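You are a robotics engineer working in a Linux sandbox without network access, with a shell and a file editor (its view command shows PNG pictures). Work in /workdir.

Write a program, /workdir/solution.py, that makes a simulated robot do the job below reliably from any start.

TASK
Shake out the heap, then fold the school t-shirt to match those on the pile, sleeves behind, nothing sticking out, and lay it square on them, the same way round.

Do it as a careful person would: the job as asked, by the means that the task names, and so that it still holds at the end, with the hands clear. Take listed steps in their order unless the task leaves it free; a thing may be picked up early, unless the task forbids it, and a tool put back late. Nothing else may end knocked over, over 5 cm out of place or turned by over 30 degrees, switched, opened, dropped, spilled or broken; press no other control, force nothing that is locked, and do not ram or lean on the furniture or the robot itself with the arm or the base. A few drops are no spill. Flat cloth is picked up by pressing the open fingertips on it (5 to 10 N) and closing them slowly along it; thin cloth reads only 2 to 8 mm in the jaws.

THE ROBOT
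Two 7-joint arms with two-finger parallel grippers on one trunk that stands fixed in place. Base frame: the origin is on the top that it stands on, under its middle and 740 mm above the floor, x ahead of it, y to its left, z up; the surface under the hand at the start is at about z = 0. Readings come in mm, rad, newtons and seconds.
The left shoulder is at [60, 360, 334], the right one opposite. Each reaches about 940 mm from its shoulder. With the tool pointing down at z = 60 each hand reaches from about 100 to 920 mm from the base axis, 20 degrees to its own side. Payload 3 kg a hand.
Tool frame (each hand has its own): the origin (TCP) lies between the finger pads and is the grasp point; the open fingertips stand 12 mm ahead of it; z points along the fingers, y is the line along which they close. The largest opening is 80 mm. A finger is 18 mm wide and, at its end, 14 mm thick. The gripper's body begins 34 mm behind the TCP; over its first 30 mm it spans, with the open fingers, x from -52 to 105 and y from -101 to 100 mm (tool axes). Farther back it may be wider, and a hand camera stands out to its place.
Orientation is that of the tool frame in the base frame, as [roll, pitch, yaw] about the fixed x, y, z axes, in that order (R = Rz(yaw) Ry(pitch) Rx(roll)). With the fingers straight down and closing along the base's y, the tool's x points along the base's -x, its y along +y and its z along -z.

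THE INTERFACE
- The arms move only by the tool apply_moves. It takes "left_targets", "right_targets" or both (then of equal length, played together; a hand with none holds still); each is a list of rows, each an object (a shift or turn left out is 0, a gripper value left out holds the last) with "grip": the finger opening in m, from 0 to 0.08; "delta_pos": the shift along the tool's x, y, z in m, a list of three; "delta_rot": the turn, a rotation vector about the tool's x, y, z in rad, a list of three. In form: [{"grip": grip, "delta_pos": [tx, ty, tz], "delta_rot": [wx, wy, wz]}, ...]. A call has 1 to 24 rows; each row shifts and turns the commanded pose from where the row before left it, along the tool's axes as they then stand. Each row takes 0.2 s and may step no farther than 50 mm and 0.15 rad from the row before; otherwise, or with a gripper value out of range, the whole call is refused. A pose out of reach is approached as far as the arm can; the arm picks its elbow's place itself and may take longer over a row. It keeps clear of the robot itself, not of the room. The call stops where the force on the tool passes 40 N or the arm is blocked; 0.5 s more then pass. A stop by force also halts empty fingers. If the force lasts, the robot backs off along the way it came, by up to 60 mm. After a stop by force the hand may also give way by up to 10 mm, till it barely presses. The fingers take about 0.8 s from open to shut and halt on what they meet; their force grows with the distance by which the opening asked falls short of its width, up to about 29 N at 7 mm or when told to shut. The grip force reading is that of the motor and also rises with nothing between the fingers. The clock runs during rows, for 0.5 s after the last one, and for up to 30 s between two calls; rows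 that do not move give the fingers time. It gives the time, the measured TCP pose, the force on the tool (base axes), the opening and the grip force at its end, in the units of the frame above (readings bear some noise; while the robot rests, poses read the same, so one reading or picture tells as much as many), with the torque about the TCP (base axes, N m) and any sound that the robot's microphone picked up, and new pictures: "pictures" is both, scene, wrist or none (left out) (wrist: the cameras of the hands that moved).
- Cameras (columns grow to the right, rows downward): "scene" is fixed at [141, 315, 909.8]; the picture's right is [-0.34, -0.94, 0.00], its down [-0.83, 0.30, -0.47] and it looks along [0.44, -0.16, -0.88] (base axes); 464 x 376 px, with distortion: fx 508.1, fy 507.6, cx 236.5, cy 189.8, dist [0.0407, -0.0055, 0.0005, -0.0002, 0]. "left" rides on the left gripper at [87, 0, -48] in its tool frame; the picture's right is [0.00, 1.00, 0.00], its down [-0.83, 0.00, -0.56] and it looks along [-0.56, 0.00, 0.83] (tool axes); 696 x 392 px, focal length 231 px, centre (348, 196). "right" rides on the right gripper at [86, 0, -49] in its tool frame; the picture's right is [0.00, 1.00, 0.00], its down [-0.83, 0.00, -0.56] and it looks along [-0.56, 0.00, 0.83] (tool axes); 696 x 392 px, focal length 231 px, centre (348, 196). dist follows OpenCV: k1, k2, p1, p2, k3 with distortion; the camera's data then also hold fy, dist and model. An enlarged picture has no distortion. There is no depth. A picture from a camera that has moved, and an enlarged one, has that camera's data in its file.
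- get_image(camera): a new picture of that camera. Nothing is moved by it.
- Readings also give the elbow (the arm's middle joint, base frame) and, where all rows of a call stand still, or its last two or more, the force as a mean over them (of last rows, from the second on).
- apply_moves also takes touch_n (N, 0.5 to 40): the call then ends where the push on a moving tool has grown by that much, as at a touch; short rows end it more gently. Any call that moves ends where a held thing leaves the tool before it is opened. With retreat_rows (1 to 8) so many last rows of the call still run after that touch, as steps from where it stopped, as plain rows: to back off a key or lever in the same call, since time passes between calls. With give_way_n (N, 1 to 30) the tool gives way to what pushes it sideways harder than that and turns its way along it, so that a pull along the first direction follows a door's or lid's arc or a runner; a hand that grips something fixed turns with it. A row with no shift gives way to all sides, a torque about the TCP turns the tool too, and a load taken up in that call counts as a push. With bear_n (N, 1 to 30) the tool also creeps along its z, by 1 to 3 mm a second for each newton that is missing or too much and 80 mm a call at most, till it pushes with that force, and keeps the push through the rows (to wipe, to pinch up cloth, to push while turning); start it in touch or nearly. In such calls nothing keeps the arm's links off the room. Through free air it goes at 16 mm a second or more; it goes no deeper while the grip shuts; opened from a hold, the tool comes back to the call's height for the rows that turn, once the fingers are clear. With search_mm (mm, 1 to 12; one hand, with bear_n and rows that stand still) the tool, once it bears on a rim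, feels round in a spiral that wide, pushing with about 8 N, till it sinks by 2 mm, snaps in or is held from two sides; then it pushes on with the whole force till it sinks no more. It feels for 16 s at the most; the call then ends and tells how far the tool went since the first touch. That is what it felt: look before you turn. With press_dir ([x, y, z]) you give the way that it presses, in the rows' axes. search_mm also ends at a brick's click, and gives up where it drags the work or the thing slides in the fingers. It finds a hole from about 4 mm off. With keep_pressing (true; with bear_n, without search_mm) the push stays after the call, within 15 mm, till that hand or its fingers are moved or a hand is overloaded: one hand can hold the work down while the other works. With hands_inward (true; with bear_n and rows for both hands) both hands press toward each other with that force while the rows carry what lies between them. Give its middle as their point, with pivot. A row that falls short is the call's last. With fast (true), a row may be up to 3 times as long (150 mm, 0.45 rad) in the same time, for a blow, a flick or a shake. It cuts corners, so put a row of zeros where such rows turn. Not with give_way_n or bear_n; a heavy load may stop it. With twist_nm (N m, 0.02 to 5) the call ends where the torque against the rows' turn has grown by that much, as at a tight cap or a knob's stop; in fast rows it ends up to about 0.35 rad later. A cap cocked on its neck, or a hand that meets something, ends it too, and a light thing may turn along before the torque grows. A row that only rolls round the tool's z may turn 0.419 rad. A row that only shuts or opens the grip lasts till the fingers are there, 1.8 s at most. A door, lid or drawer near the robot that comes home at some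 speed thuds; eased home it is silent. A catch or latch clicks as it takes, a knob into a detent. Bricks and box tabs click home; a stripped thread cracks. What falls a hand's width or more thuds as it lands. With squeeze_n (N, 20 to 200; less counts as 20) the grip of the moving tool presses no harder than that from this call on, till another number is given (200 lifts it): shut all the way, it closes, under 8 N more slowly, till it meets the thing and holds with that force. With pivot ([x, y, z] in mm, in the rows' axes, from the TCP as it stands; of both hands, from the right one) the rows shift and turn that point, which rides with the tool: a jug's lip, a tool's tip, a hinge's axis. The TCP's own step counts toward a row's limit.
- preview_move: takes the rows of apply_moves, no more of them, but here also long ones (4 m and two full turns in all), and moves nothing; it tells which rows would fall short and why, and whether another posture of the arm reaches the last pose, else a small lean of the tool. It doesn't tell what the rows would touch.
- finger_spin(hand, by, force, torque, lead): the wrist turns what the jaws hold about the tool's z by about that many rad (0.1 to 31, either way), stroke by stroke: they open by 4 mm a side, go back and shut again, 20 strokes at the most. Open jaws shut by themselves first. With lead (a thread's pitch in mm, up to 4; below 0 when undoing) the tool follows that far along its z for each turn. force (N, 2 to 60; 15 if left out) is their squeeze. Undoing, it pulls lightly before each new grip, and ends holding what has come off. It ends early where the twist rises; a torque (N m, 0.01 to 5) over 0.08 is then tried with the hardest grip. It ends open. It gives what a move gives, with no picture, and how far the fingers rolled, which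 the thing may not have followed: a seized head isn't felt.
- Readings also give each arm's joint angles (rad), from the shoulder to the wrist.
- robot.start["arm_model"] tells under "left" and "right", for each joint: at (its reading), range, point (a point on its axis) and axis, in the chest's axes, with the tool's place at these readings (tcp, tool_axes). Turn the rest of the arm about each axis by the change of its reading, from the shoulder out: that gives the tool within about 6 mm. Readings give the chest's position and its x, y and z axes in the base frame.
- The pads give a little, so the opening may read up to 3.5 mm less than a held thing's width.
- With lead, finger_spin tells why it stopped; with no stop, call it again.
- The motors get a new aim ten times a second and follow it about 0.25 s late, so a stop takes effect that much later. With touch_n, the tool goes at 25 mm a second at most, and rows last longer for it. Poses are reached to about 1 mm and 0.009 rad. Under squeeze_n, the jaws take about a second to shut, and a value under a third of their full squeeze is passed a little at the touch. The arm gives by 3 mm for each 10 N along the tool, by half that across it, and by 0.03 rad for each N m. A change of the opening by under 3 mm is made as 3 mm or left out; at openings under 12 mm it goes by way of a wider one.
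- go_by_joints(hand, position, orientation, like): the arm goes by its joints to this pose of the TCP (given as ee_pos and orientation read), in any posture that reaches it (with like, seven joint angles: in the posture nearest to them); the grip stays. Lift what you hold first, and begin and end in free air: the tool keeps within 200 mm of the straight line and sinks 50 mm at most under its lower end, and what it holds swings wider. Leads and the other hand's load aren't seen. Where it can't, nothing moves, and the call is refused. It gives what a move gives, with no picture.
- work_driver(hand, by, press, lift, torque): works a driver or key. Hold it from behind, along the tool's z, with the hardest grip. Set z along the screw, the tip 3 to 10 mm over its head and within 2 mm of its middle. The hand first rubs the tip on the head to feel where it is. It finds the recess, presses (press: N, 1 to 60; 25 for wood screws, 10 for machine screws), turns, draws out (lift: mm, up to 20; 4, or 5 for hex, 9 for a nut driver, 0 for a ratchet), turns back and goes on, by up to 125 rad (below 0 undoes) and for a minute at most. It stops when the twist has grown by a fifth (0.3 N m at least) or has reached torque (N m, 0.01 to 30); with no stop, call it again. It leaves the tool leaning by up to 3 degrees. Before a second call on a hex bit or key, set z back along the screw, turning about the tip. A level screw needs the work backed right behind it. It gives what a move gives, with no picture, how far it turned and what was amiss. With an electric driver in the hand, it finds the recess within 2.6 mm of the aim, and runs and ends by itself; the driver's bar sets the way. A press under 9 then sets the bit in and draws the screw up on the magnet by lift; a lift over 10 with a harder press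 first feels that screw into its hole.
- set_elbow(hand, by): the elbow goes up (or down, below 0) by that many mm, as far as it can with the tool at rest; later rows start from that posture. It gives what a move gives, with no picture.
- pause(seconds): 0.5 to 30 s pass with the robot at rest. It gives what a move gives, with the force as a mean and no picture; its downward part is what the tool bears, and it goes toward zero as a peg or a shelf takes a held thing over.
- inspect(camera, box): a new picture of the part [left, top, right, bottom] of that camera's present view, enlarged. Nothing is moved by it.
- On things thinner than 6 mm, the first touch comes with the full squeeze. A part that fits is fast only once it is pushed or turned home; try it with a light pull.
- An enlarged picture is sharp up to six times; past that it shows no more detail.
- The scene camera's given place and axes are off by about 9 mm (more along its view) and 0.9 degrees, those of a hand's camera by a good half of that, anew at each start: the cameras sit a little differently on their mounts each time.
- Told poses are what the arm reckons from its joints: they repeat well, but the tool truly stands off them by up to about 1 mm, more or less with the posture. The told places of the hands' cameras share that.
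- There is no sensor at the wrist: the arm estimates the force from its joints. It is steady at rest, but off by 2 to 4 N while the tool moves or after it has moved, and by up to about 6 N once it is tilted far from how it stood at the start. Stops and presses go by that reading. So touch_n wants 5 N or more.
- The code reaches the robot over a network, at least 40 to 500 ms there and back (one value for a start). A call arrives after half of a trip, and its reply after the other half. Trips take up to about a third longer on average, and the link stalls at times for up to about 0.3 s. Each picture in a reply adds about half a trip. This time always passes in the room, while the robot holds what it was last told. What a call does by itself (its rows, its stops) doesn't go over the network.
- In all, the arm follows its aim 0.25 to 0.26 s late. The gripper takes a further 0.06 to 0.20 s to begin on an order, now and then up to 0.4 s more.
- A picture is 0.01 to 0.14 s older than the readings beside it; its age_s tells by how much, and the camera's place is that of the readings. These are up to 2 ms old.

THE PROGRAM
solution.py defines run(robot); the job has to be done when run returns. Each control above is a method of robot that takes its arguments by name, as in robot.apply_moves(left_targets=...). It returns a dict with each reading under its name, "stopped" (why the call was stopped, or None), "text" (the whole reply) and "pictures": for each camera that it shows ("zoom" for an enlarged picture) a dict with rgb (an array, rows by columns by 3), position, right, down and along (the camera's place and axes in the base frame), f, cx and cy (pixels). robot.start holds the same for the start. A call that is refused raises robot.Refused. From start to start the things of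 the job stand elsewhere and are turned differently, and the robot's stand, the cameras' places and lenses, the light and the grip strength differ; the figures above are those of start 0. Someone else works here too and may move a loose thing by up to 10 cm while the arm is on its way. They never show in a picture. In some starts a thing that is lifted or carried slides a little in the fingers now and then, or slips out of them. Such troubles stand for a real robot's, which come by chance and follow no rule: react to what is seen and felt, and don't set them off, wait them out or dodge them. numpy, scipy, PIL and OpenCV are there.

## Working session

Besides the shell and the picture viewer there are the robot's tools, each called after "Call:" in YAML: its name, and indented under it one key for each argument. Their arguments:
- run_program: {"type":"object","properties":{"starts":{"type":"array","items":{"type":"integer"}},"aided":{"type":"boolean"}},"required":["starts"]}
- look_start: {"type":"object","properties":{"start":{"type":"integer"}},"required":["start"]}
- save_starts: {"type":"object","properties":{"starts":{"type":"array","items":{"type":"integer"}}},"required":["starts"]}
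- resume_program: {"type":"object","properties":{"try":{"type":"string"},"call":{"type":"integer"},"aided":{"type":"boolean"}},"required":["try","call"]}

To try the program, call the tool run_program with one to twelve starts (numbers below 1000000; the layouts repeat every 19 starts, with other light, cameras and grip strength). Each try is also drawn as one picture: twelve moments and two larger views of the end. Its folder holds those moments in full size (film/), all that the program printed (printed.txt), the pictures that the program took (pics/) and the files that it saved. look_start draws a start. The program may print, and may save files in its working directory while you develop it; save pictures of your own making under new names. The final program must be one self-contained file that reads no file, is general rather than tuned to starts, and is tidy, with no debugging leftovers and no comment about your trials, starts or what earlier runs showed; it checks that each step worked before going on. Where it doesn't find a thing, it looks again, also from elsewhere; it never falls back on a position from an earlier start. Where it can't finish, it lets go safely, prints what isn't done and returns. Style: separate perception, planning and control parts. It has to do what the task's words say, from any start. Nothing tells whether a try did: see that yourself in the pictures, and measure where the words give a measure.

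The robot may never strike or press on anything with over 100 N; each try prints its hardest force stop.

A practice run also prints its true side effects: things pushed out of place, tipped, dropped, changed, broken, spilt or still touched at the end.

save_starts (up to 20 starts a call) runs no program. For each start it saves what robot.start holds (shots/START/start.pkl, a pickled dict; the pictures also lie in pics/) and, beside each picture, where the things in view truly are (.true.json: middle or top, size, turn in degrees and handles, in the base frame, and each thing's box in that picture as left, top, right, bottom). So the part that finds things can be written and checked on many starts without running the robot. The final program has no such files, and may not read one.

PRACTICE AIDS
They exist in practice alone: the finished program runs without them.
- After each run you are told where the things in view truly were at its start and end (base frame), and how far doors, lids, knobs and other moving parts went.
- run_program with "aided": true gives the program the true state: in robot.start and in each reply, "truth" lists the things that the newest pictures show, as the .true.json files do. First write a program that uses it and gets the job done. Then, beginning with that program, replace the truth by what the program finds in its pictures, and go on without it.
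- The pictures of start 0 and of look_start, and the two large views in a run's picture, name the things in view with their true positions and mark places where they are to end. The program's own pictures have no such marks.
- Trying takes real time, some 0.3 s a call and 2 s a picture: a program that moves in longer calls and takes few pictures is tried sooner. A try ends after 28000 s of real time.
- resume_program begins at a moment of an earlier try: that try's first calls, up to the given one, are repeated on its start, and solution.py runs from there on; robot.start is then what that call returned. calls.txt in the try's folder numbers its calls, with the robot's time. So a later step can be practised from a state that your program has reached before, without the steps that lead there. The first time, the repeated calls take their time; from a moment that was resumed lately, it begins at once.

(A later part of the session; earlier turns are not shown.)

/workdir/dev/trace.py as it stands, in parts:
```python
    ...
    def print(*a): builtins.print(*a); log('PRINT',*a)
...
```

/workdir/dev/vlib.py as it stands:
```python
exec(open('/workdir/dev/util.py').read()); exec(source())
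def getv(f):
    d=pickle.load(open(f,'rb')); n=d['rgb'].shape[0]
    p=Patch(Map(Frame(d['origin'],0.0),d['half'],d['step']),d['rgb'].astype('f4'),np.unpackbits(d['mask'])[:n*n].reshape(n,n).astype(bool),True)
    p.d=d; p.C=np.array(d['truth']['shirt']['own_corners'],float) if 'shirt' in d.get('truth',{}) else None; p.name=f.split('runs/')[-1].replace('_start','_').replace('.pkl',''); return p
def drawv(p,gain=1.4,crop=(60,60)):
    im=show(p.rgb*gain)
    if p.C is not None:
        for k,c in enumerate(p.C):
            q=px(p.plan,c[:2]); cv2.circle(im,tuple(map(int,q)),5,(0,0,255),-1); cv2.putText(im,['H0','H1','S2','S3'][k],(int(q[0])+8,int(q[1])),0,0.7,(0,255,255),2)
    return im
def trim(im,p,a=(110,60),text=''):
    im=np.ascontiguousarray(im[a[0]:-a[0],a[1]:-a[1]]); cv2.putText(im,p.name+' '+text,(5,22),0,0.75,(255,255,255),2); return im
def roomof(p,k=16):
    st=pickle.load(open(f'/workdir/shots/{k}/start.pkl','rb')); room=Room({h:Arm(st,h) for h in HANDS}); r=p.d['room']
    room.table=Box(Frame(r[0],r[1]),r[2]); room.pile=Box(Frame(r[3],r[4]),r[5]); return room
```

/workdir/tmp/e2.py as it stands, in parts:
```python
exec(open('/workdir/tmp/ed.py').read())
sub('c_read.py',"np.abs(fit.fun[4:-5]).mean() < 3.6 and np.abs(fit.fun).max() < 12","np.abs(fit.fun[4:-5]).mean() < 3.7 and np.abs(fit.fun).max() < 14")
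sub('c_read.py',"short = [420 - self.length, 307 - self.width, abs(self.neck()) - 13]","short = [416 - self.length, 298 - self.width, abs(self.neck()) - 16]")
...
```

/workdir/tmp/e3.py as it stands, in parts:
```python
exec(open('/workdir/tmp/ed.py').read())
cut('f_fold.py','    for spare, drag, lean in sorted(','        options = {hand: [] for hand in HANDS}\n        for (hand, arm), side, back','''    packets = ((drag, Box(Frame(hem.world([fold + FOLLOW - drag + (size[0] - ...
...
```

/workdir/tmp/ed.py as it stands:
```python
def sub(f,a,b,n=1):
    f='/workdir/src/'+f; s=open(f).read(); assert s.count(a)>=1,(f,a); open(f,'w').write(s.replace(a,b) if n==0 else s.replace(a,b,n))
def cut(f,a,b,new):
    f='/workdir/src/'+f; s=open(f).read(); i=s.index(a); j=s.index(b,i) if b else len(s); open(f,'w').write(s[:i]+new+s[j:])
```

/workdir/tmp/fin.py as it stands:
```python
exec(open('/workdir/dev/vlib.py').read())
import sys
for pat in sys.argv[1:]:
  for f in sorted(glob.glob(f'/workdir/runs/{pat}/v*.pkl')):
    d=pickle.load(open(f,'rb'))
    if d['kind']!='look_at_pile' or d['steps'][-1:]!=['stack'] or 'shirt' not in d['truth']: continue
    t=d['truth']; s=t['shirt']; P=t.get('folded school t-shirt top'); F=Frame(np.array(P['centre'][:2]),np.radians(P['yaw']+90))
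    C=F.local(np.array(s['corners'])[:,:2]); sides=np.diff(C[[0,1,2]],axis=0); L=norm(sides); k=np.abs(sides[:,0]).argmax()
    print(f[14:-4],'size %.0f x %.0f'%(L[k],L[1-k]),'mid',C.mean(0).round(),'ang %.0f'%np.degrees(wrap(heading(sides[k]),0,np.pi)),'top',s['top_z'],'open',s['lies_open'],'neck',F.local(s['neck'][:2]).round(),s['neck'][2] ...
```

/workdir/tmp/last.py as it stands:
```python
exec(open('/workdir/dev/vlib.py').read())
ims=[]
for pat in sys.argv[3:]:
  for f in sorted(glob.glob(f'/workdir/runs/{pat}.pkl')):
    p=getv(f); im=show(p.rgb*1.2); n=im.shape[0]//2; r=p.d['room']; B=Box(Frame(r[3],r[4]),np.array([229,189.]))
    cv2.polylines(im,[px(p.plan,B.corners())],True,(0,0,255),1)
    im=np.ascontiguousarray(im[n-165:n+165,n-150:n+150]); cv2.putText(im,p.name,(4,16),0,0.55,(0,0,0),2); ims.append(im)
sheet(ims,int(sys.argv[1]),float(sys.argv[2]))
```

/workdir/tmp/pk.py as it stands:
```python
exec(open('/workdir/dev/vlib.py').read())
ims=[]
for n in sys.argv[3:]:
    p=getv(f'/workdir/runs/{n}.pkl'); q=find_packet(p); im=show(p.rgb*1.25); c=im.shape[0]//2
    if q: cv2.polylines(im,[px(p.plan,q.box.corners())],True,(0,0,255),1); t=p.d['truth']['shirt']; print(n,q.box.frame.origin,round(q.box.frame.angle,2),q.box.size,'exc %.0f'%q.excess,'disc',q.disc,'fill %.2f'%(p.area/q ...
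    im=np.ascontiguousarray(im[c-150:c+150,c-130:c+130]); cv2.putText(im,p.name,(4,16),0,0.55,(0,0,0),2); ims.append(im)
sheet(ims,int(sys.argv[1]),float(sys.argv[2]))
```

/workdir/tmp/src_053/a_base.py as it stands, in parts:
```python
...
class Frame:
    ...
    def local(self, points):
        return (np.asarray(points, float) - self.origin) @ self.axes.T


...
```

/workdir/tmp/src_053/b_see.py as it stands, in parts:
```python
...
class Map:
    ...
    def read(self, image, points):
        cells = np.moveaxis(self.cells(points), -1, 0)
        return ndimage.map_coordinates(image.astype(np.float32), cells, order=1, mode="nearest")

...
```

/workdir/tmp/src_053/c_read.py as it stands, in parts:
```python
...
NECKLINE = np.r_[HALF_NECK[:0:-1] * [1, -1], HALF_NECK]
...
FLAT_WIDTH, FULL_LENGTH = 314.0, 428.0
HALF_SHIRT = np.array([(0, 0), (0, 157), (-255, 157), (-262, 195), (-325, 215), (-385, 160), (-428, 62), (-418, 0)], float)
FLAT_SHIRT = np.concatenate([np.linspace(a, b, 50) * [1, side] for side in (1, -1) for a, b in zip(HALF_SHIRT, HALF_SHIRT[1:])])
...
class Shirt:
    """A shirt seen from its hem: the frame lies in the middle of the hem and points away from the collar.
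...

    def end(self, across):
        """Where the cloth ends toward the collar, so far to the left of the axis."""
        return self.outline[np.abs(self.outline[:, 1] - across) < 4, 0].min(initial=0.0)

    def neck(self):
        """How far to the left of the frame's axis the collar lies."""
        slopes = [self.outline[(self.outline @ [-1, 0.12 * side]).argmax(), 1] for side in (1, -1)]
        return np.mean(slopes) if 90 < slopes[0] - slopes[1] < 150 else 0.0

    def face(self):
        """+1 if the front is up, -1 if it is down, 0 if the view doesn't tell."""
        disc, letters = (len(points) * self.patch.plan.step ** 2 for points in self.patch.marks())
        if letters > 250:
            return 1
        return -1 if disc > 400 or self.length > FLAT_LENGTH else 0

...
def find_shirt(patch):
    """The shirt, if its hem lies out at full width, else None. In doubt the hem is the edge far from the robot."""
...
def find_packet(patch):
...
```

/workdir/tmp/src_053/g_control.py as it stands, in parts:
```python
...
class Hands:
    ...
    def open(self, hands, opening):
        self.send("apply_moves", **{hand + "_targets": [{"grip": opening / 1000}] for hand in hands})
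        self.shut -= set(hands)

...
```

```bash
cd /workdir; for d in runs/053_* ; do echo "== $d $(grep -h SHAKE $d/log.txt)"; grep -A4 "^LOOK.* look(" $d/log.txt | grep -E "^LOOK|SHIRT|PACKET" | sed -e 's/^LOOK \(v[0-9]*\).*t=\([0-9]*\) after \(.*\) area.*/\1 t\2 \3/' | cut -c1-170 | awk '/^v/{printf "\n%s",$0;next}{printf "%s",$0}' | grep -E "shoulders|hem'|PACKET"; done; python3 tmp/fin.py '053*' '052*' | cut -c1-250; grep -n "arc(" tmp/src_052/f_fold.py; grep -n "FOLLOW\|BEND" tmp/src_052/f_fold.py
```

```text
== runs/053_start38 SHAKE None BITE 44.0
v04 t149 ['shoulders']   SHIRT hem [565.3 -24.7] -0.11 w 303 L 425 face -1 flat True corners [8, 12] neck -14 sleeves [-308.6  218. ] [-304.4 -244.2]
v07 t248 ['shoulders']   SHIRT hem [562.5 -65.2] -0.18 w 305 L 418 face -1 flat True corners [10, 3] neck -1 sleeves [-330.4  199.4] [-341.9 -184.3]
v10 t363 ['fold']   PACKET [498.6 -49.4] -10.9 [211.5 189.6] excess 10 disc [15.4  4.2] fill 0.94 []
v12 t381 ['fold']   PACKET [498.8 -49.9] -10.9 [212.2 189.5] excess 9 disc [12.6  3.7] fill 0.94 []
v14 t397 ['fold']   PACKET [498.9 -49.8] -10.9 [212.1 189.6] excess 10 disc [12.7  3.8] fill 0.94 []
v16 t413 ['fold']   PACKET [498.9 -49.6] -10.9 [212.3 189.7] excess 9 disc [12.6  3.8] fill 0.94 []
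v18 t429 ['fold']   PACKET [498.9 -49.7] -11.0 [212.2 189.4] excess 9 disc [12.7  3.8] fill 0.94 []
v20 t444 ['fold']   PACKET [499.  -49.8] -10.9 [212.4 189.4] excess 9 disc [12.5  3.9] fill 0.94 []
v22 t460 ['fold']   PACKET [498.6 -49.7] -11.0 [212.3 189.6] excess 10 disc [12.6  3.8] fill 0.94 []
v24 t475 ['fold']   PACKET [499.  -49.7] -10.9 [212.3 189.7] excess 9 disc [12.6  3.8] fill 0.94 []
v26 t492 ['fold']   PACKET [498.8 -49.9] -10.9 [212.2 189.5] excess 9 disc [12.5  3.9] fill 0.94 []
v28 t509 ['fold']   PACKET [499.  -49.7] -10.9 [212.3 189.6] excess 9 disc [12.5  3.9] fill 0.94 []
v30 t524 ['fold']   PACKET [498.9 -49.8] -10.9 [212.6 189.5] excess 9 disc [12.5  3.8] fill 0.94 []
v32 t539 ['fold']   PACKET [498.7 -50.1] -10.9 [212.4 189.5] excess 10 disc [12.6  3.9] fill 0.94 []
v34 t554 ['fold']   PACKET [499.  -49.8] -10.9 [212.5 189.7] excess 9 disc [12.6  3.8] fill 0.94 []
v36 t570 ['fold']   PACKET [498.7 -50. ] -10.9 [212.4 189.5] excess 9 disc [12.6  3.8] fill 0.94 []
v38 t587 ['fold']   PACKET [498.9 -49.9] -10.9 [212.4 189.6] excess 9 disc [12.5  3.8] fill 0.94 []
== runs/053_start40 SHAKE [0, 0, -70] BITE 36.0
v04 t146 ['shoulders']   SHIRT hem [563.1 152.4] 0.16 w 313 L 413 face -1 flat False corners [5, 8] neck -38 sleeves [-329.3  214. ] [-305.2 -230.7]
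v05 t173 ['hem']   SHIRT hem [548.8 176.1] 0.34 w 314 L 435 face -1 flat True corners [4, 11] neck -6 sleeves [-354.1  186.8] [-360.  -196.3]
v06 t202 ['hem']   SHIRT hem [551.3 182.7] 0.33 w 312 L 432 face -1 flat True corners [11, 10] neck -6 sleeves [-369.   185.3] [-357.3 -198.5]
== runs/053_start41 SHAKE [0, 0, -70] BITE 44.0
v04 t137 ['shoulders']   SHIRT hem [579.6  48.4] -0.00 w 300 L 423 face -1 flat True corners [8, 4] neck 0 sleeves [-304.7  213.7] [-281.  -233.2]
v05 t167 ['hem']   SHIRT hem [573.3  29.3] 0.00 w 306 L 432 face -1 flat False corners [3, 4] neck -8 sleeves [-365.1  171.6] [-374.6 -164.3]
== runs/053_start43 SHAKE [0, 0, -70] BITE 36.0
v05 t163 ['hem']   SHIRT hem [557.  -56.3] -0.12 w 314 L 434 face -1 flat True corners [10, 18] neck -11 sleeves [-362.4  186.5] [-369.4 -189.5]
v06 t197 ['shoulders']   SHIRT hem [570.9 -50.6] -0.17 w 319 L 429 face -1 flat True corners [6, 13] neck -13 sleeves [-347.6  188.4] [-368.1 -193.5]
v09 t286 ['fold']   PACKET [496.6 -33. ] -8.8 [221.1 190. ] excess 10 disc [-4.2 12.9] fill 0.95 []
== runs/053_start44 SHAKE None BITE 36.0
v04 t120 ['shoulders']   SHIRT hem [572.2 -30.3] -0.10 w 309 L 430 face -1 flat True corners [1, 8] neck -1 sleeves [-321.2  193.7] [-335.8 -222.4]
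v07 t217 ['fold']   PACKET [490.3 -15.3] -6.6 [213.8 195.1] excess 9 disc [-7.5 -5.6] fill 0.96 []
== runs/053_start45 SHAKE [0, 0, -70] BITE 36.0
v05 t208 ['shoulders']   SHIRT hem [573.5 119.3] 0.15 w 301 L 425 face -1 flat False corners [4, 6] neck -19 sleeves [-322.8  184.3] [-318.2 -226. ]
v06 t249 ['shoulders']   SHIRT hem [573.5 126.8] 0.18 w 306 L 424 face -1 flat True corners [3, 5] neck -0 sleeves [-312.3  198.6] [-331.1 -239.5]
== runs/053_start46 SHAKE None BITE 44.0
v04 t156 ['shoulders']   SHIRT hem [552.4 -26. ] -0.09 w 299 L 420 face -1 flat True corners [3, 4] neck -1 sleeves [-298.5  233.4] [-307.9 -223.4]
v07 t246 ['fold']   PACKET [442.7  -7.5] -4.9 [204.5 192.6] excess 10 disc [-10.2 -10.3] fill 0.94 []
== runs/053_start50 SHAKE [0, 0, -70] BITE 44.0
v04 t172 ['shoulders']   SHIRT hem [ 562. -114.] -0.29 w 307 L 429 face -1 flat True corners [4, 5] neck -13 sleeves [-322.   190.1] [-305.6 -247.1]
v07 t269 ['fold']   PACKET [447.5 -76. ] -11.4 [219.3 191.8] excess 4 disc [-11.5  -2.7] fill 0.96 []
== runs/053_start52 SHAKE None BITE 44.0
v04 t146 ['shoulders']   SHIRT hem [578.5 -28.6] -0.12 w 297 L 426 face -1 flat False corners [4, 8] neck 0 sleeves [-318.3  220.5] [-317.4 -245. ]
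== runs/053_start54 SHAKE None BITE 36.0
v04 t129 ['shoulders']   SHIRT hem [590.1  22. ] -0.02 w 313 L 415 face -1 flat False corners [3, 11] neck 0 sleeves [-329.1  216.1] [-295.8 -223.4]
v06 t187 ['shoulders']
v08 t260 ['shoulders']   SHIRT hem [588.6  92.3] 0.25 w 305 L 383 face -1 flat False corners [6, 8] neck 0 sleeves [-347.   174.4] [-312.1 -205.3]
== runs/053_start55 SHAKE [0, 0, -70] BITE 44.0
v04 t157 ['shoulders']   SHIRT hem [585.6   8.3] -0.21 w 305 L 416 face -1 flat False corners [5, 29] neck -3 sleeves [-286.6  192.2] [-295.4 -237.5]
v05 t194 ['shoulders']   SHIRT hem [607.5  49.2] 0.12 w 309 L 412 face -1 flat False corners [1, 15] neck 0 sleeves [-358.3  164. ] [-327.1 -201.4]
v06 t222 ['hem']   SHIRT hem [590.6  47. ] 0.17 w 312 L 432 face -1 flat True corners [11, 12] neck -9 sleeves [-360.3  190.2] [-366.3 -181.4]
v10 t293 ['fold']   PACKET [467.7  25.6] 15.8 [220.4 183.9] excess 6 disc [-1.5 -7.9] fill 0.92 []
v12 t308 ['fold']   PACKET [467.7  25.7] 15.7 [220.4 183.9] excess 6 disc [-1.6 -7.5] fill 0.92 []
v14 t322 ['fold']   PACKET [467.6  25.4] 15.7 [220.5 184.1] excess 6 disc [-1.  -7.2] fill 0.92 []
v16 t338 ['fold']   PACKET [467.7  25.6] 15.8 [220.5 183.8] excess 7 disc [-1.6 -7.5] fill 0.92 []
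v18 t354 ['fold']   PACKET [467.7  25.6] 15.7 [220.2 184. ] excess 7 disc [-1.4 -7.7] fill 0.92 []
v20 t368 ['fold']   PACKET [467.7  25.4] 15.7 [220.1 183.7] excess 6 disc [-1.5 -7.6] fill 0.92 []
v22 t384 ['fold']   PACKET [467.3  25.3] 15.7 [220.  183.7] excess 6 disc [-1.5 -7.6] fill 0.92 []
v24 t400 ['fold']   PACKET [467.8  25.6] 15.8 [220.5 184. ] excess 6 disc [-1.6 -7.6] fill 0.92 []
v26 t414 ['fold']   PACKET [467.4  25.3] 15.7 [220.3 183.8] excess 6 disc [-1.6 -7.6] fill 0.92 []
v28 t431 ['fold']   PACKET [467.5  25.8] 15.7 [220.1 183.9] excess 7 disc [-1.5 -7.5] fill 0.92 []
v30 t445 ['fold']   PACKET [467.6  25.3] 15.7 [220.7 183.9] excess 6 disc [-1.5 -7.4] fill 0.92 []
v32 t460 ['fold']   PACKET [467.6  25.5] 15.8 [220.5 184. ] excess 6 disc [-1.5 -7.6] fill 0.92 []
v34 t477 ['fold']   PACKET [467.3  25.3] 15.8 [220.5 184. ] excess 7 disc [-1.5 -7.6] fill 0.92 []
v36 t493 ['fold']   PACKET [467.7  25.7] 15.7 [220.4 183.9] excess 6 disc [-1.6 -7.5] fill 0.92 []
== runs/053_start56 SHAKE None BITE 36.0
v04 t123 ['shoulders']   SHIRT hem [597.9  79.9] 0.20 w 299 L 429 face -1 flat False corners [6, 17] neck 0 sleeves [-358.6  158.6] [-318.3 -234.4]
v05 t149 ['shoulders']   SHIRT hem [594.5  77.5] 0.20 w 305 L 425 face -1 flat True corners [5, 7] neck -2 sleeves [-318.6  231.5] [-319.6 -232.9]
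v08 t235 ['shoulders']   SHIRT hem [592.4  33. ] 0.11 w 302 L 374 face 0 flat False corners [8, 8] neck 0 sleeves [-345.7  216.1] [-338.7 -190.8]
v09 t262 ['hem']   SHIRT hem [593.7  51.9] 0.17 w 306 L 436 face -1 flat True corners [17, 16] neck 5 sleeves [-356.6  205.3] [-350.1 -189.1]
053_start44/v09 size 214 x 178 mid [-26.   5.] ang -1 top 87.0 open 0.28 neck [82. -6.] 51.0 own [[60.0, 46.0], [34.0, -40.0], [-6.0, -45.0], [-21.0, 28.0]] pile err [-3.  0.] 0.2
053_start50/v09 size 195 x 166 mid [-6. 18.] ang -7 top 98.0 open 0.31 neck [115. -11.] 52.0 own [[64.0, 20.0], [4.0, 105.0], [-64.0, -33.0], [11.0, 30.0]] pile err [-2.  1.] -0.3
052_start12/v09 size 232 x 114 mid [-27. -10.] ang -63 top 114.0 open 0.26 neck [ 22. -85.] 56.0 own [[69.0, 54.0], [-22.0, 105.0], [-17.0, -106.0], [-70.0, 47.0]] pile err [-1.  2.] -0.4
052_start16/v11 size 204 x 178 mid [-12. -12.] ang 3 top 86.0 open 0.3 neck [91. 19.] 73.0 own [[86.0, 19.0], [88.0, -42.0], [-15.0, -52.0], [-79.0, 96.0]] pile err [-1.  1.] -0.2
052_start5/v11 size 174 x 195 mid [12.  9.] ang -3 top 94.0 open 0.28 neck [ 86. -20.] 51.0 own [[90.0, 51.0], [-11.0, 123.0], [-79.0, -14.0], [-6.0, 12.0]] pile err [0. 1.] 0.7
052_start6/v11 size 161 x 212 mid [-15.  18.] ang 19 top 119.0 open 0.25 neck [89.  2.] 51.0 own [[91.0, 37.0], [-11.0, 134.0], [-45.0, -92.0], [-35.0, 67.0]] pile err [-2. -1.] 0.2
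36:def arc(key, end, rise, sweep, roundness=1.0):
63:                    keys += arc(keys[2], end, 0.4 * norm(end[:2] - grip.point), sweep)
99:                    way = arc(keys[3], np.r_[end, 36], 0.42 * norm(end - start), sweep, 0.6)
9:BEND = 14.0             # the length of cloth that the last fold takes up
84:    fold = size[0] + BEND / 2 - strip.length
89:        packet = Box.between(hem, [fold - drag - BEND / 2, -size[1] / 2], [fold - drag + size[0] + 4, size[1] / 2])
113:    hem = np.clip(length - BEND - 3 * half, half - 45, half)
```

```bash
cd /workdir; python3 tmp/last.py 3 1.3 053_start44/v09 053_start50/v09 052_start16/v11 052_start5/v11 052_start6/v11 052_start12/v09; cp tmp/m.png tmp/m1.png; python3 tmp/pk.py 4 1.2 053_start44/v07 053_start50/v07 053_start46/v07 053_start43/v09 053_start38/v10 053_start55/v10 052_start16/v09 052_start5/v09 | cut -c1-260
```

```text
053_start44/v07 [490.3 -15.3] -0.12 [213.8 195.1] exc 9 disc [-7.5 -5.6] fill 0.96 top 41.0 own [[80.0, 42.0], [73.0, -36.0], [40.0, -45.0], [5.0, 30.0]] neck [ 99. -11.]
053_start50/v07 [447.5 -76. ] -0.2 [219.3 191.8] exc 4 disc [-11.5  -2.7] fill 0.96 top 38.0 own [[79.0, 25.0], [60.0, -51.0], [27.0, -36.0], [22.0, 37.0]] neck [109.  -6.]
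053_start46/v07 [442.7  -7.5] -0.09 [204.5 192.6] exc 10 disc [-10.2 -10.3] fill 0.94 top 40.0 own [[98.0, 35.0], [72.0, -46.0], [-7.0, -110.0], [5.0, -22.0]] neck [ 97. -14.]
053_start43/v09 [496.6 -33. ] -0.15 [221.1 190. ] exc 10 disc [-4.2 12.9] fill 0.95 top 42.0 own [[73.0, 30.0], [56.0, -30.0], [29.0, -102.0], [25.0, 58.0]] neck [108.  -2.]
053_start38/v10 [498.6 -49.4] -0.19 [211.5 189.6] exc 10 disc [15.4  4.2] fill 0.94 top 46.0 own [[58.0, 36.0], [55.0, -59.0], [34.0, -49.0], [48.0, 28.0]] neck [ 93. -12.]
053_start55/v10 [467.7  25.6] 0.28 [220.4 183.9] exc 6 disc [-1.5 -7.9] fill 0.92 top 44.0 own [[77.0, 46.0], [62.0, -37.0], [18.0, -40.0], [36.0, 30.0]] neck [99.  9.]
052_start16/v09 [479.1  28.5] 0.08 [214.  206.1] exc 4 disc [-14.4   3.8] fill 0.93 top 43.0 own [[93.0, 27.0], [86.0, -38.0], [-0.0, -50.0], [-60.0, 95.0]] neck [98. 16.]
052_start5/v09 [473.3 -13.2] -0.11 [205.5 199.6] exc 6 disc [-12.9 -10.9] fill 0.96 top 39.0 own [[95.0, 46.0], [90.0, -53.0], [19.0, -30.0], [24.0, 35.0]] neck [ 91. -24.]
```

View /workdir/tmp/m1.png

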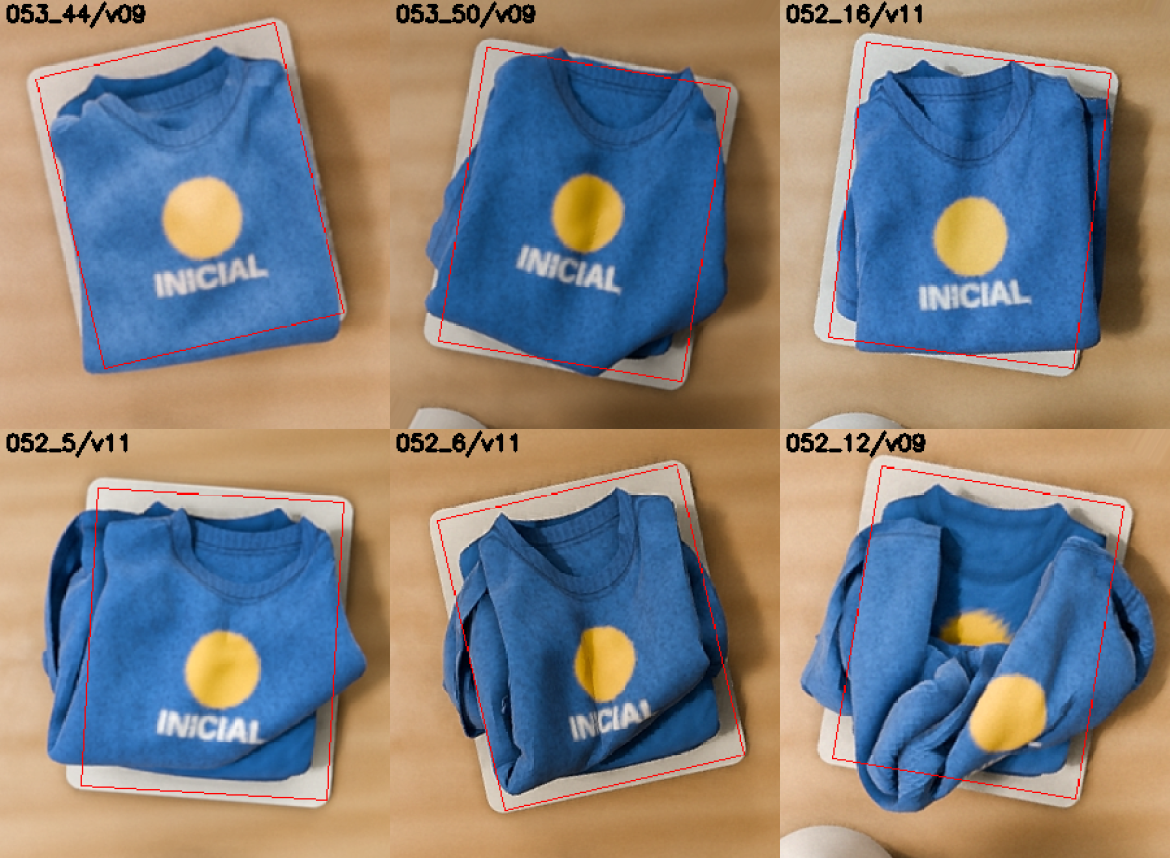

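View /workdir/tmp/m.png

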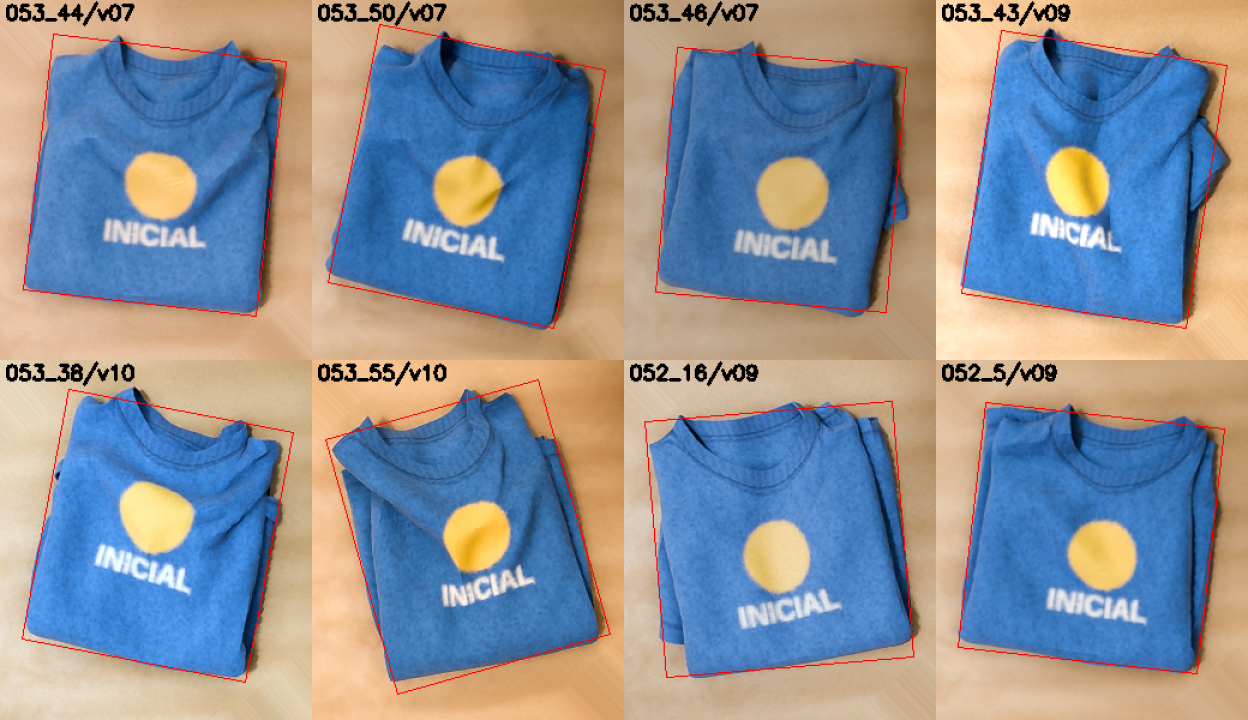

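```bash
cd /workdir; for d in 053_start44 053_start50 053_start43 053_start46 052_start16 052_start5 052_start6 052_start12; do echo "== $d"; grep -A14 "plan_lift" runs/$d/log.txt | grep -E "plan_lift|bear_n|HANGING" | head -4 | cut -c1-220; done; echo; grep -h -A4 "plan_half_fold" runs/053_*/log.txt | grep bear_n | cut -c1-150
```

```text
== 053_start44
   plan_lift 0.0s (3, {'left': array([546.8,  54.3,  21. ,   4.6,   0. ,   0. ]), 'right': array([529.4, -95.8,  21. ,   1.5,   0. ,   0. ])}, np.float64(155.047350704091))
#99 apply ['bear_n'] t=230/820 l:[546  55  21] F[3 0 4] w8.4 q r:[529 -96  22] F[ 0 -2  6] w7.5 q 
   HANGING H0[-96  38 247] H1[-90 -34 222] S2[-100  -43  187] S3[-97  25 165] N[-78 -13 235] C[-112   -1  158] top 259.0
== 053_start50
   plan_lift 0.0s (5, {'left': array([500.7, -11.3,  21. ,   4.5,   0. ,   0. ]), 'right': array([ 471.6, -156.2,   21. ,    1.4,    0. ,    0. ])}, np.float64(149.11482048451415))
#102 apply ['bear_n'] t=293/998 l:[499 -12  19] F[-2 -1  7] w9.0 q r:[ 470 -156   22] F[ 1 -1  4] w6.4 q 
   HANGING H0[-88  29 240] H1[  9 116  51] S2[-99 -17 114] S3[-110   35  199] N[-78  -5 242] C[-100   13  152] top 266.0
== 053_start43
   plan_lift 0.0s (5, {'left': array([552.4,  32.2,  21. ,   4.6,   0. ,   0. ]), 'right': array([ 530.2, -112.1,   21. ,    1.4,    0. ,    0. ])}, np.float64(155.8035187093725))
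#124 apply ['bear_n'] t=300/1133 l:[551  32  22] F[-1 -1  3] w8.8 q r:[ 530 -112   26] F[0 0 4] w7.6 q 
   HANGING H0[-103   31  242] H1[ 1 83 61] S2[-107 -107  185] S3[-114   52  197] N[-74   7 241] C[-107   15  157] top 275.0
== 053_start46
   plan_lift 0.0s (9, {'left': array([493.6,  62.7,  21. ,   4.6,   0. ,   0. ]), 'right': array([480.8, -85.3,  21. ,   1.5,   0. ,   0. ])}, np.float64(146.96576257337045))
#95 apply ['bear_n'] t=266/968 l:[492  62  19] F[-3 -2  6] w8.2 q[ 2.6 -1.1 -2.1  2.1 -1.2  1.  -0.3] r:[480 -85  24] F[0 0 8] w10.1 q 
== 052_start16
   plan_lift 0.0s (4, {'left': array([542.1, 115.1,  21. ,   4.8,   0. ,   0. ]), 'right': array([555.6, -46.4,  21. ,   1.7,   0. ,   0. ])}, np.float64(176.95645812012455))
#124 apply ['bear_n'] t=296/942 l:[542 115  18] F[1 0 5] w2.7 q r:[555 -46  19] F[0 0 3] w3.5 q 
#129 apply ['bear_n'] t=303/997 l:[532 114  16] F[1 2 6] w2.2 q 
== 052_start5
   plan_lift 0.0s (12, {'left': array([556.2,  55.7,  21. ,   4.6,   0. ,   0. ]), 'right': array([538.7, -98.9,  21. ,   1.5,   0. ,   0. ])}, np.float64(177.4030550168796))
#122 apply ['bear_n'] t=331/1037 l:[556  55  22] F[ 3 -1  6] w4.2 q r:[538 -99  23] F[ 1 -1  4] w3.3 q 
   HANGING H0[-90  49 268] H1[-23 129  24] S2[-87  -4  85] S3[-85  47 176] N[-75 -27 255] C[-70  29 136] top 279.0
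== 052_start6
   plan_lift 0.0s (7, {'left': array([554.3,  14.5,  21. ,   4.6,   0. ,   0. ]), 'right': array([ 538.7, -118.6,   21. ,    1.5,    0. ,    0. ])}, np.float64(179.39071837047203))
#123 apply ['bear_n'] t=284/911 l:[553  14  18] F[ 1 -1  4] w2.5 q r:[ 538 -118   23] F[2 0 5] w2.9 q 
#128 apply ['bear_n'] t=291/961 l:[547  15  19] F[ 3 -1  5] w2.5 q 
== 052_start12
   plan_lift 0.0s (7, {'left': array([504.5, 108.3,  21. ,   4.8,   0. ,   0. ]), 'right': array([517.6, -46.7,  21. ,   1.7,   0. ,   0. ])}, np.float64(180.82968818551956))
#97 apply ['bear_n'] t=225/674 l:[504 108  17] F[2 1 6] w2.4 q r:[517 -46  20] F[ 3 -1  5] w2.4 q 
#102 apply ['bear_n'] t=232/743 l:[496 107  17] F[ 2 -1  3] w2.0 q r:[509 -46  20] F[2 0 4] w2.4 q 
```

```bash
cd /workdir; cat > tmp/e4.py <<'EOF'
exec(open('/workdir/tmp/ed.py').read())
# perception
sub('c_read.py','(-262, 195), (-325, 215)','(-262, 205), (-310, 230)')
cut('c_read.py','        slopes = [self.outline[(self.outline @ [-1, 0.12','    def face(self)','''        middles, collar = np.arange(-50, 51, 2), NECKLINE[np.abs(NECKLINE[:, 1]) <= 70]
        ticks = np.arange(-120, 121, 4)
        misses = np.interp(middles[:, None] + collar[:, 1], ticks, [self.end(y, 2) for y in ticks]) - collar[:, 0]
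        misses -= np.polynomial.polynomial.polyval(collar[:, 1], np.polynomial.polynomial.polyfit(collar[:, 1], misses.T, 1))
        return float(middles[np.abs(misses).mean(1).argmin()]) if np.abs(misses).mean(1).min() < 2.5 else 0.0

''')
sub('c_read.py','def end(self, across):','def end(self, across, within=4):')
sub('c_read.py','np.abs(self.outline[:, 1] - across) < 4, 0].min(initial=0.0)','np.abs(self.outline[:, 1] - across) < within, 0].min(initial=0.0)')
EOF
python3 tmp/e4.py; cat > tmp/t25.py <<'EOF'
exec(open('/workdir/dev/vlib.py').read())
def oldneck(self):
    slopes = [self.outline[(self.outline @ [-1, 0.12 * side]).argmax(), 1] for side in (1, -1)]
    return np.mean(slopes) if 90 < slopes[0] - slopes[1] < 150 else 0.0
def res(self):
        middles, collar = np.arange(-50, 51, 2), NECKLINE[np.abs(NECKLINE[:, 1]) <= 70]
        ticks = np.arange(-120, 121, 4)
        misses = np.interp(middles[:, None] + collar[:, 1], ticks, [self.end(y, 2) for y in ticks]) - collar[:, 0]
        misses -= np.polynomial.polynomial.polyval(collar[:, 1], np.polynomial.polynomial.polyfit(collar[:, 1], misses.T, 1))
        m=np.abs(misses).mean(1); return middles[m.argmin()],round(m.min(),1)
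for d in sorted(glob.glob('/workdir/runs/05[23]_*')):
    S=None
    for f in sorted(glob.glob(d+'/v*.pkl'))[:12]:
        p=getv(f)
        if p.d['kind']!='look': continue
        last=p.d['steps'][-1:] 
        if last==['fold'] and S is not None:
            if find_packet(p): continue
            s=Shirt(p,S.hem,S.width)
        elif last in(['shoulders'],['hem']): S=s=find_shirt(p)
        else: continue
        if s is None or s.length<380: continue
        tr=s.hem.local(p.d['truth']['shirt']['neck'][:2])
        print(p.name,last,'true',round(tr[1]),'old',round(oldneck(s)),'new',*res(s))
EOF
python3 tmp/t25.py | awk '{print}' | column -c 200
```

```text
bash: column: command not found
```

```bash
cd /workdir; python3 tmp/t25.py | sed -e "s/[]['']//g" | paste - - | cut -c1-160
```

```text
052_0/v04 shoulders true -18 old -13 new -20 3.1	052_0/v05 fold true -18 old -13 new -8 3.4
052_0/v06 fold true -17 old -12 new -8 3.0	052_12/v04 shoulders true -14 old -7 new -12 2.6
052_12/v05 fold true -14 old -8 new -4 3.2	052_12/v06 fold true -10 old -4 new -2 2.9
052_14/v04 shoulders true -13 old -10 new -4 3.0	052_14/v05 hem true -2 old -3 new -2 0.9
052_14/v06 fold true -2 old -1 new -2 0.9	052_14/v07 fold true -2 old -2 new -2 1.1
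052_16/v04 hem true -14 old 0 new -2 2.3	052_16/v05 hem true -15 old -10 new -10 1.6
052_16/v06 shoulders true -5 old -3 new -4 2.5	052_16/v07 fold true -3 old 0 new -2 1.3
052_16/v08 fold true -3 old -1 new -2 1.2	052_17/v05 hem true -10 old -7 new -6 0.9
052_17/v06 shoulders true -18 old -13 new -14 0.9	052_17/v07 fold true -17 old -12 new -12 0.8
052_17/v08 fold true -14 old -9 new -8 0.8	052_18/v05 hem true 13 old 12 new 12 0.9
052_18/v06 fold true 12 old 11 new 12 0.7	052_18/v07 fold true 14 old 13 new 14 0.6
052_2/v05 hem true -15 old -9 new -10 0.6	052_2/v06 shoulders true -7 old -2 new -2 0.8
052_2/v07 fold true -5 old -1 new -14 5.1	052_2/v08 fold true -3 old 1 new -10 5.1
052_3/v04 shoulders true -10 old -7 new -8 0.8	052_3/v05 fold true -9 old -7 new -6 0.8
052_3/v06 fold true -8 old -4 new 12 5.4	052_5/v04 shoulders true -9 old 0 new -6 1.2
052_5/v06 shoulders true -23 old -22 new -22 1.1	052_5/v07 fold true -21 old -20 new -20 1.2
052_5/v08 fold true -22 old -21 new -12 3.0	052_6/v06 shoulders true -9 old -8 new -8 1.0
052_6/v07 fold true -11 old -9 new -10 1.2	052_6/v08 fold true -11 old -9 new -10 0.9
052_8/v04 shoulders true -12 old -9 new -8 0.5	052_8/v05 shoulders true -8 old -5 new -4 0.6
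052_8/v06 fold true -7 old -3 new -2 0.7	052_8/v07 fold true -7 old -4 new -2 0.7
053_38/v04 shoulders true -18 old -14 new -12 1.5	053_38/v05 fold true -19 old -15 new -10 2.1
053_38/v07 shoulders true -5 old -1 new -4 2.4	053_38/v08 fold true -3 old 0 new 2 2.3
053_38/v09 fold true -3 old 1 new 0 2.2	053_40/v04 shoulders true -40 old -38 new -38 1.8
053_40/v05 hem true -7 old -6 new -4 0.6	053_40/v06 hem true -8 old -6 new -4 0.7
053_41/v04 shoulders true -19 old 0 new -12 3.8	053_41/v05 hem true -7 old -8 new -8 1.0
053_41/v06 fold true -4 old -4 new -6 1.0	053_41/v07 fold true -5 old -3 new 6 6.1
053_43/v05 hem true -15 old -11 new -10 1.0	053_43/v06 shoulders true -17 old -13 new -12 0.8
053_43/v07 fold true -17 old -14 new -12 0.7	053_43/v08 fold true -13 old -10 new -8 1.3
053_44/v04 shoulders true -3 old -1 new 0 0.7	053_44/v05 fold true -4 old -1 new -2 0.6
053_44/v06 fold true -5 old -2 new 0 0.5	053_45/v05 shoulders true -22 old -19 new -18 0.8
053_45/v06 shoulders true -4 old 0 new -2 1.2	053_45/v07 fold true -4 old -1 new 2 1.6
053_45/v08 fold true -4 old -1 new 2 1.8	053_45/v09 fold true -4 old -1 new 2 1.6
053_45/v10 fold true -4 old -1 new 2 1.7	053_45/v11 fold true -4 old -1 new 2 1.6
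053_46/v04 shoulders true -7 old -1 new -2 2.2	053_46/v05 fold true -7 old -2 new -2 2.2
053_46/v06 fold true -7 old -2 new -2 2.3	053_50/v04 shoulders true -19 old -13 new -12 1.8
053_50/v05 fold true -25 old -19 new -16 2.2	053_50/v06 fold true -25 old -19 new -16 2.0
053_52/v04 shoulders true -23 old 0 new -22 2.9	053_52/v05 fold true -24 old -18 new -10 4.0
053_52/v06 fold true -23 old -15 new -10 3.1	053_54/v04 shoulders true -36 old 0 new -34 1.3
053_54/v05 fold true -36 old 0 new -32 1.3	053_54/v08 shoulders true -14 old 0 new 24 3.7
053_55/v04 shoulders true -16 old -3 new -8 2.2	053_55/v05 shoulders true -30 old 0 new -28 3.0
053_55/v06 hem true -10 old -9 new -10 1.2	053_55/v07 fold true -9 old -9 new -8 1.1
053_55/v08 fold true -9 old -9 new -10 1.4	053_55/v09 fold true -9 old -8 new -10 1.6
053_56/v04 shoulders true -2 old 0 new 0 0.6	053_56/v05 shoulders true -3 old -2 new 0 0.9
053_56/v06 fold true -4 old -2 new 10 3.6	053_56/v09 hem true 5 old 5 new 4 1.7
053_56/v10 fold true 5 old 3 new 4 1.2	053_56/v11 fold true 5 old 4 new 4 1.0
```

```bash
cd /workdir; cat > tmp/e5.py <<'EOF'
exec(open('/workdir/tmp/ed.py').read())
cut('c_read.py','        middles, collar = np.arange','    def face(self)','''        tip = self.outline[self.outline[:, 0].argmin()]
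        others = self.outline[np.abs(np.abs(self.outline[:, 1] - tip[1]) - 116) < 20]
        return (tip[1] + others[others[:, 0].argmin(), 1]) / 2 if len(others) else 0.0

''')
sub('c_read.py','def end(self, across, within=4):','def end(self, across):')
sub('c_read.py','np.abs(self.outline[:, 1] - across) < within, 0]','np.abs(self.outline[:, 1] - across) < 4, 0]')
sub('c_read.py','''the collar lies."""''','''the collar lies, midway between its tips."""''')
EOF
python3 tmp/e5.py; sed -i "s/'new',\*res(s))/'new',round(s.neck()),'<<<' if abs(s.neck()-4-tr[1])>6 else '')/" tmp/t25.py;  python3 tmp/t25.py | sed -e "s/[]['']//g" | grep -E "<<<|old 0" | cut -c1-160
```

```text
052_16/v04 hem true -14 old 0 new -7 
052_16/v07 fold true -3 old 0 new 0 
052_5/v04 shoulders true -9 old 0 new -6 
053_38/v08 fold true -3 old 0 new 0 
053_41/v04 shoulders true -19 old 0 new -14 
053_45/v06 shoulders true -4 old 0 new -2 
053_52/v04 shoulders true -23 old 0 new -12 <<<
053_54/v04 shoulders true -36 old 0 new -34 
053_54/v05 fold true -36 old 0 new -34 
053_54/v08 shoulders true -14 old 0 new -105 <<<
053_55/v05 shoulders true -30 old 0 new -42 <<<
053_56/v04 shoulders true -2 old 0 new 0 
```

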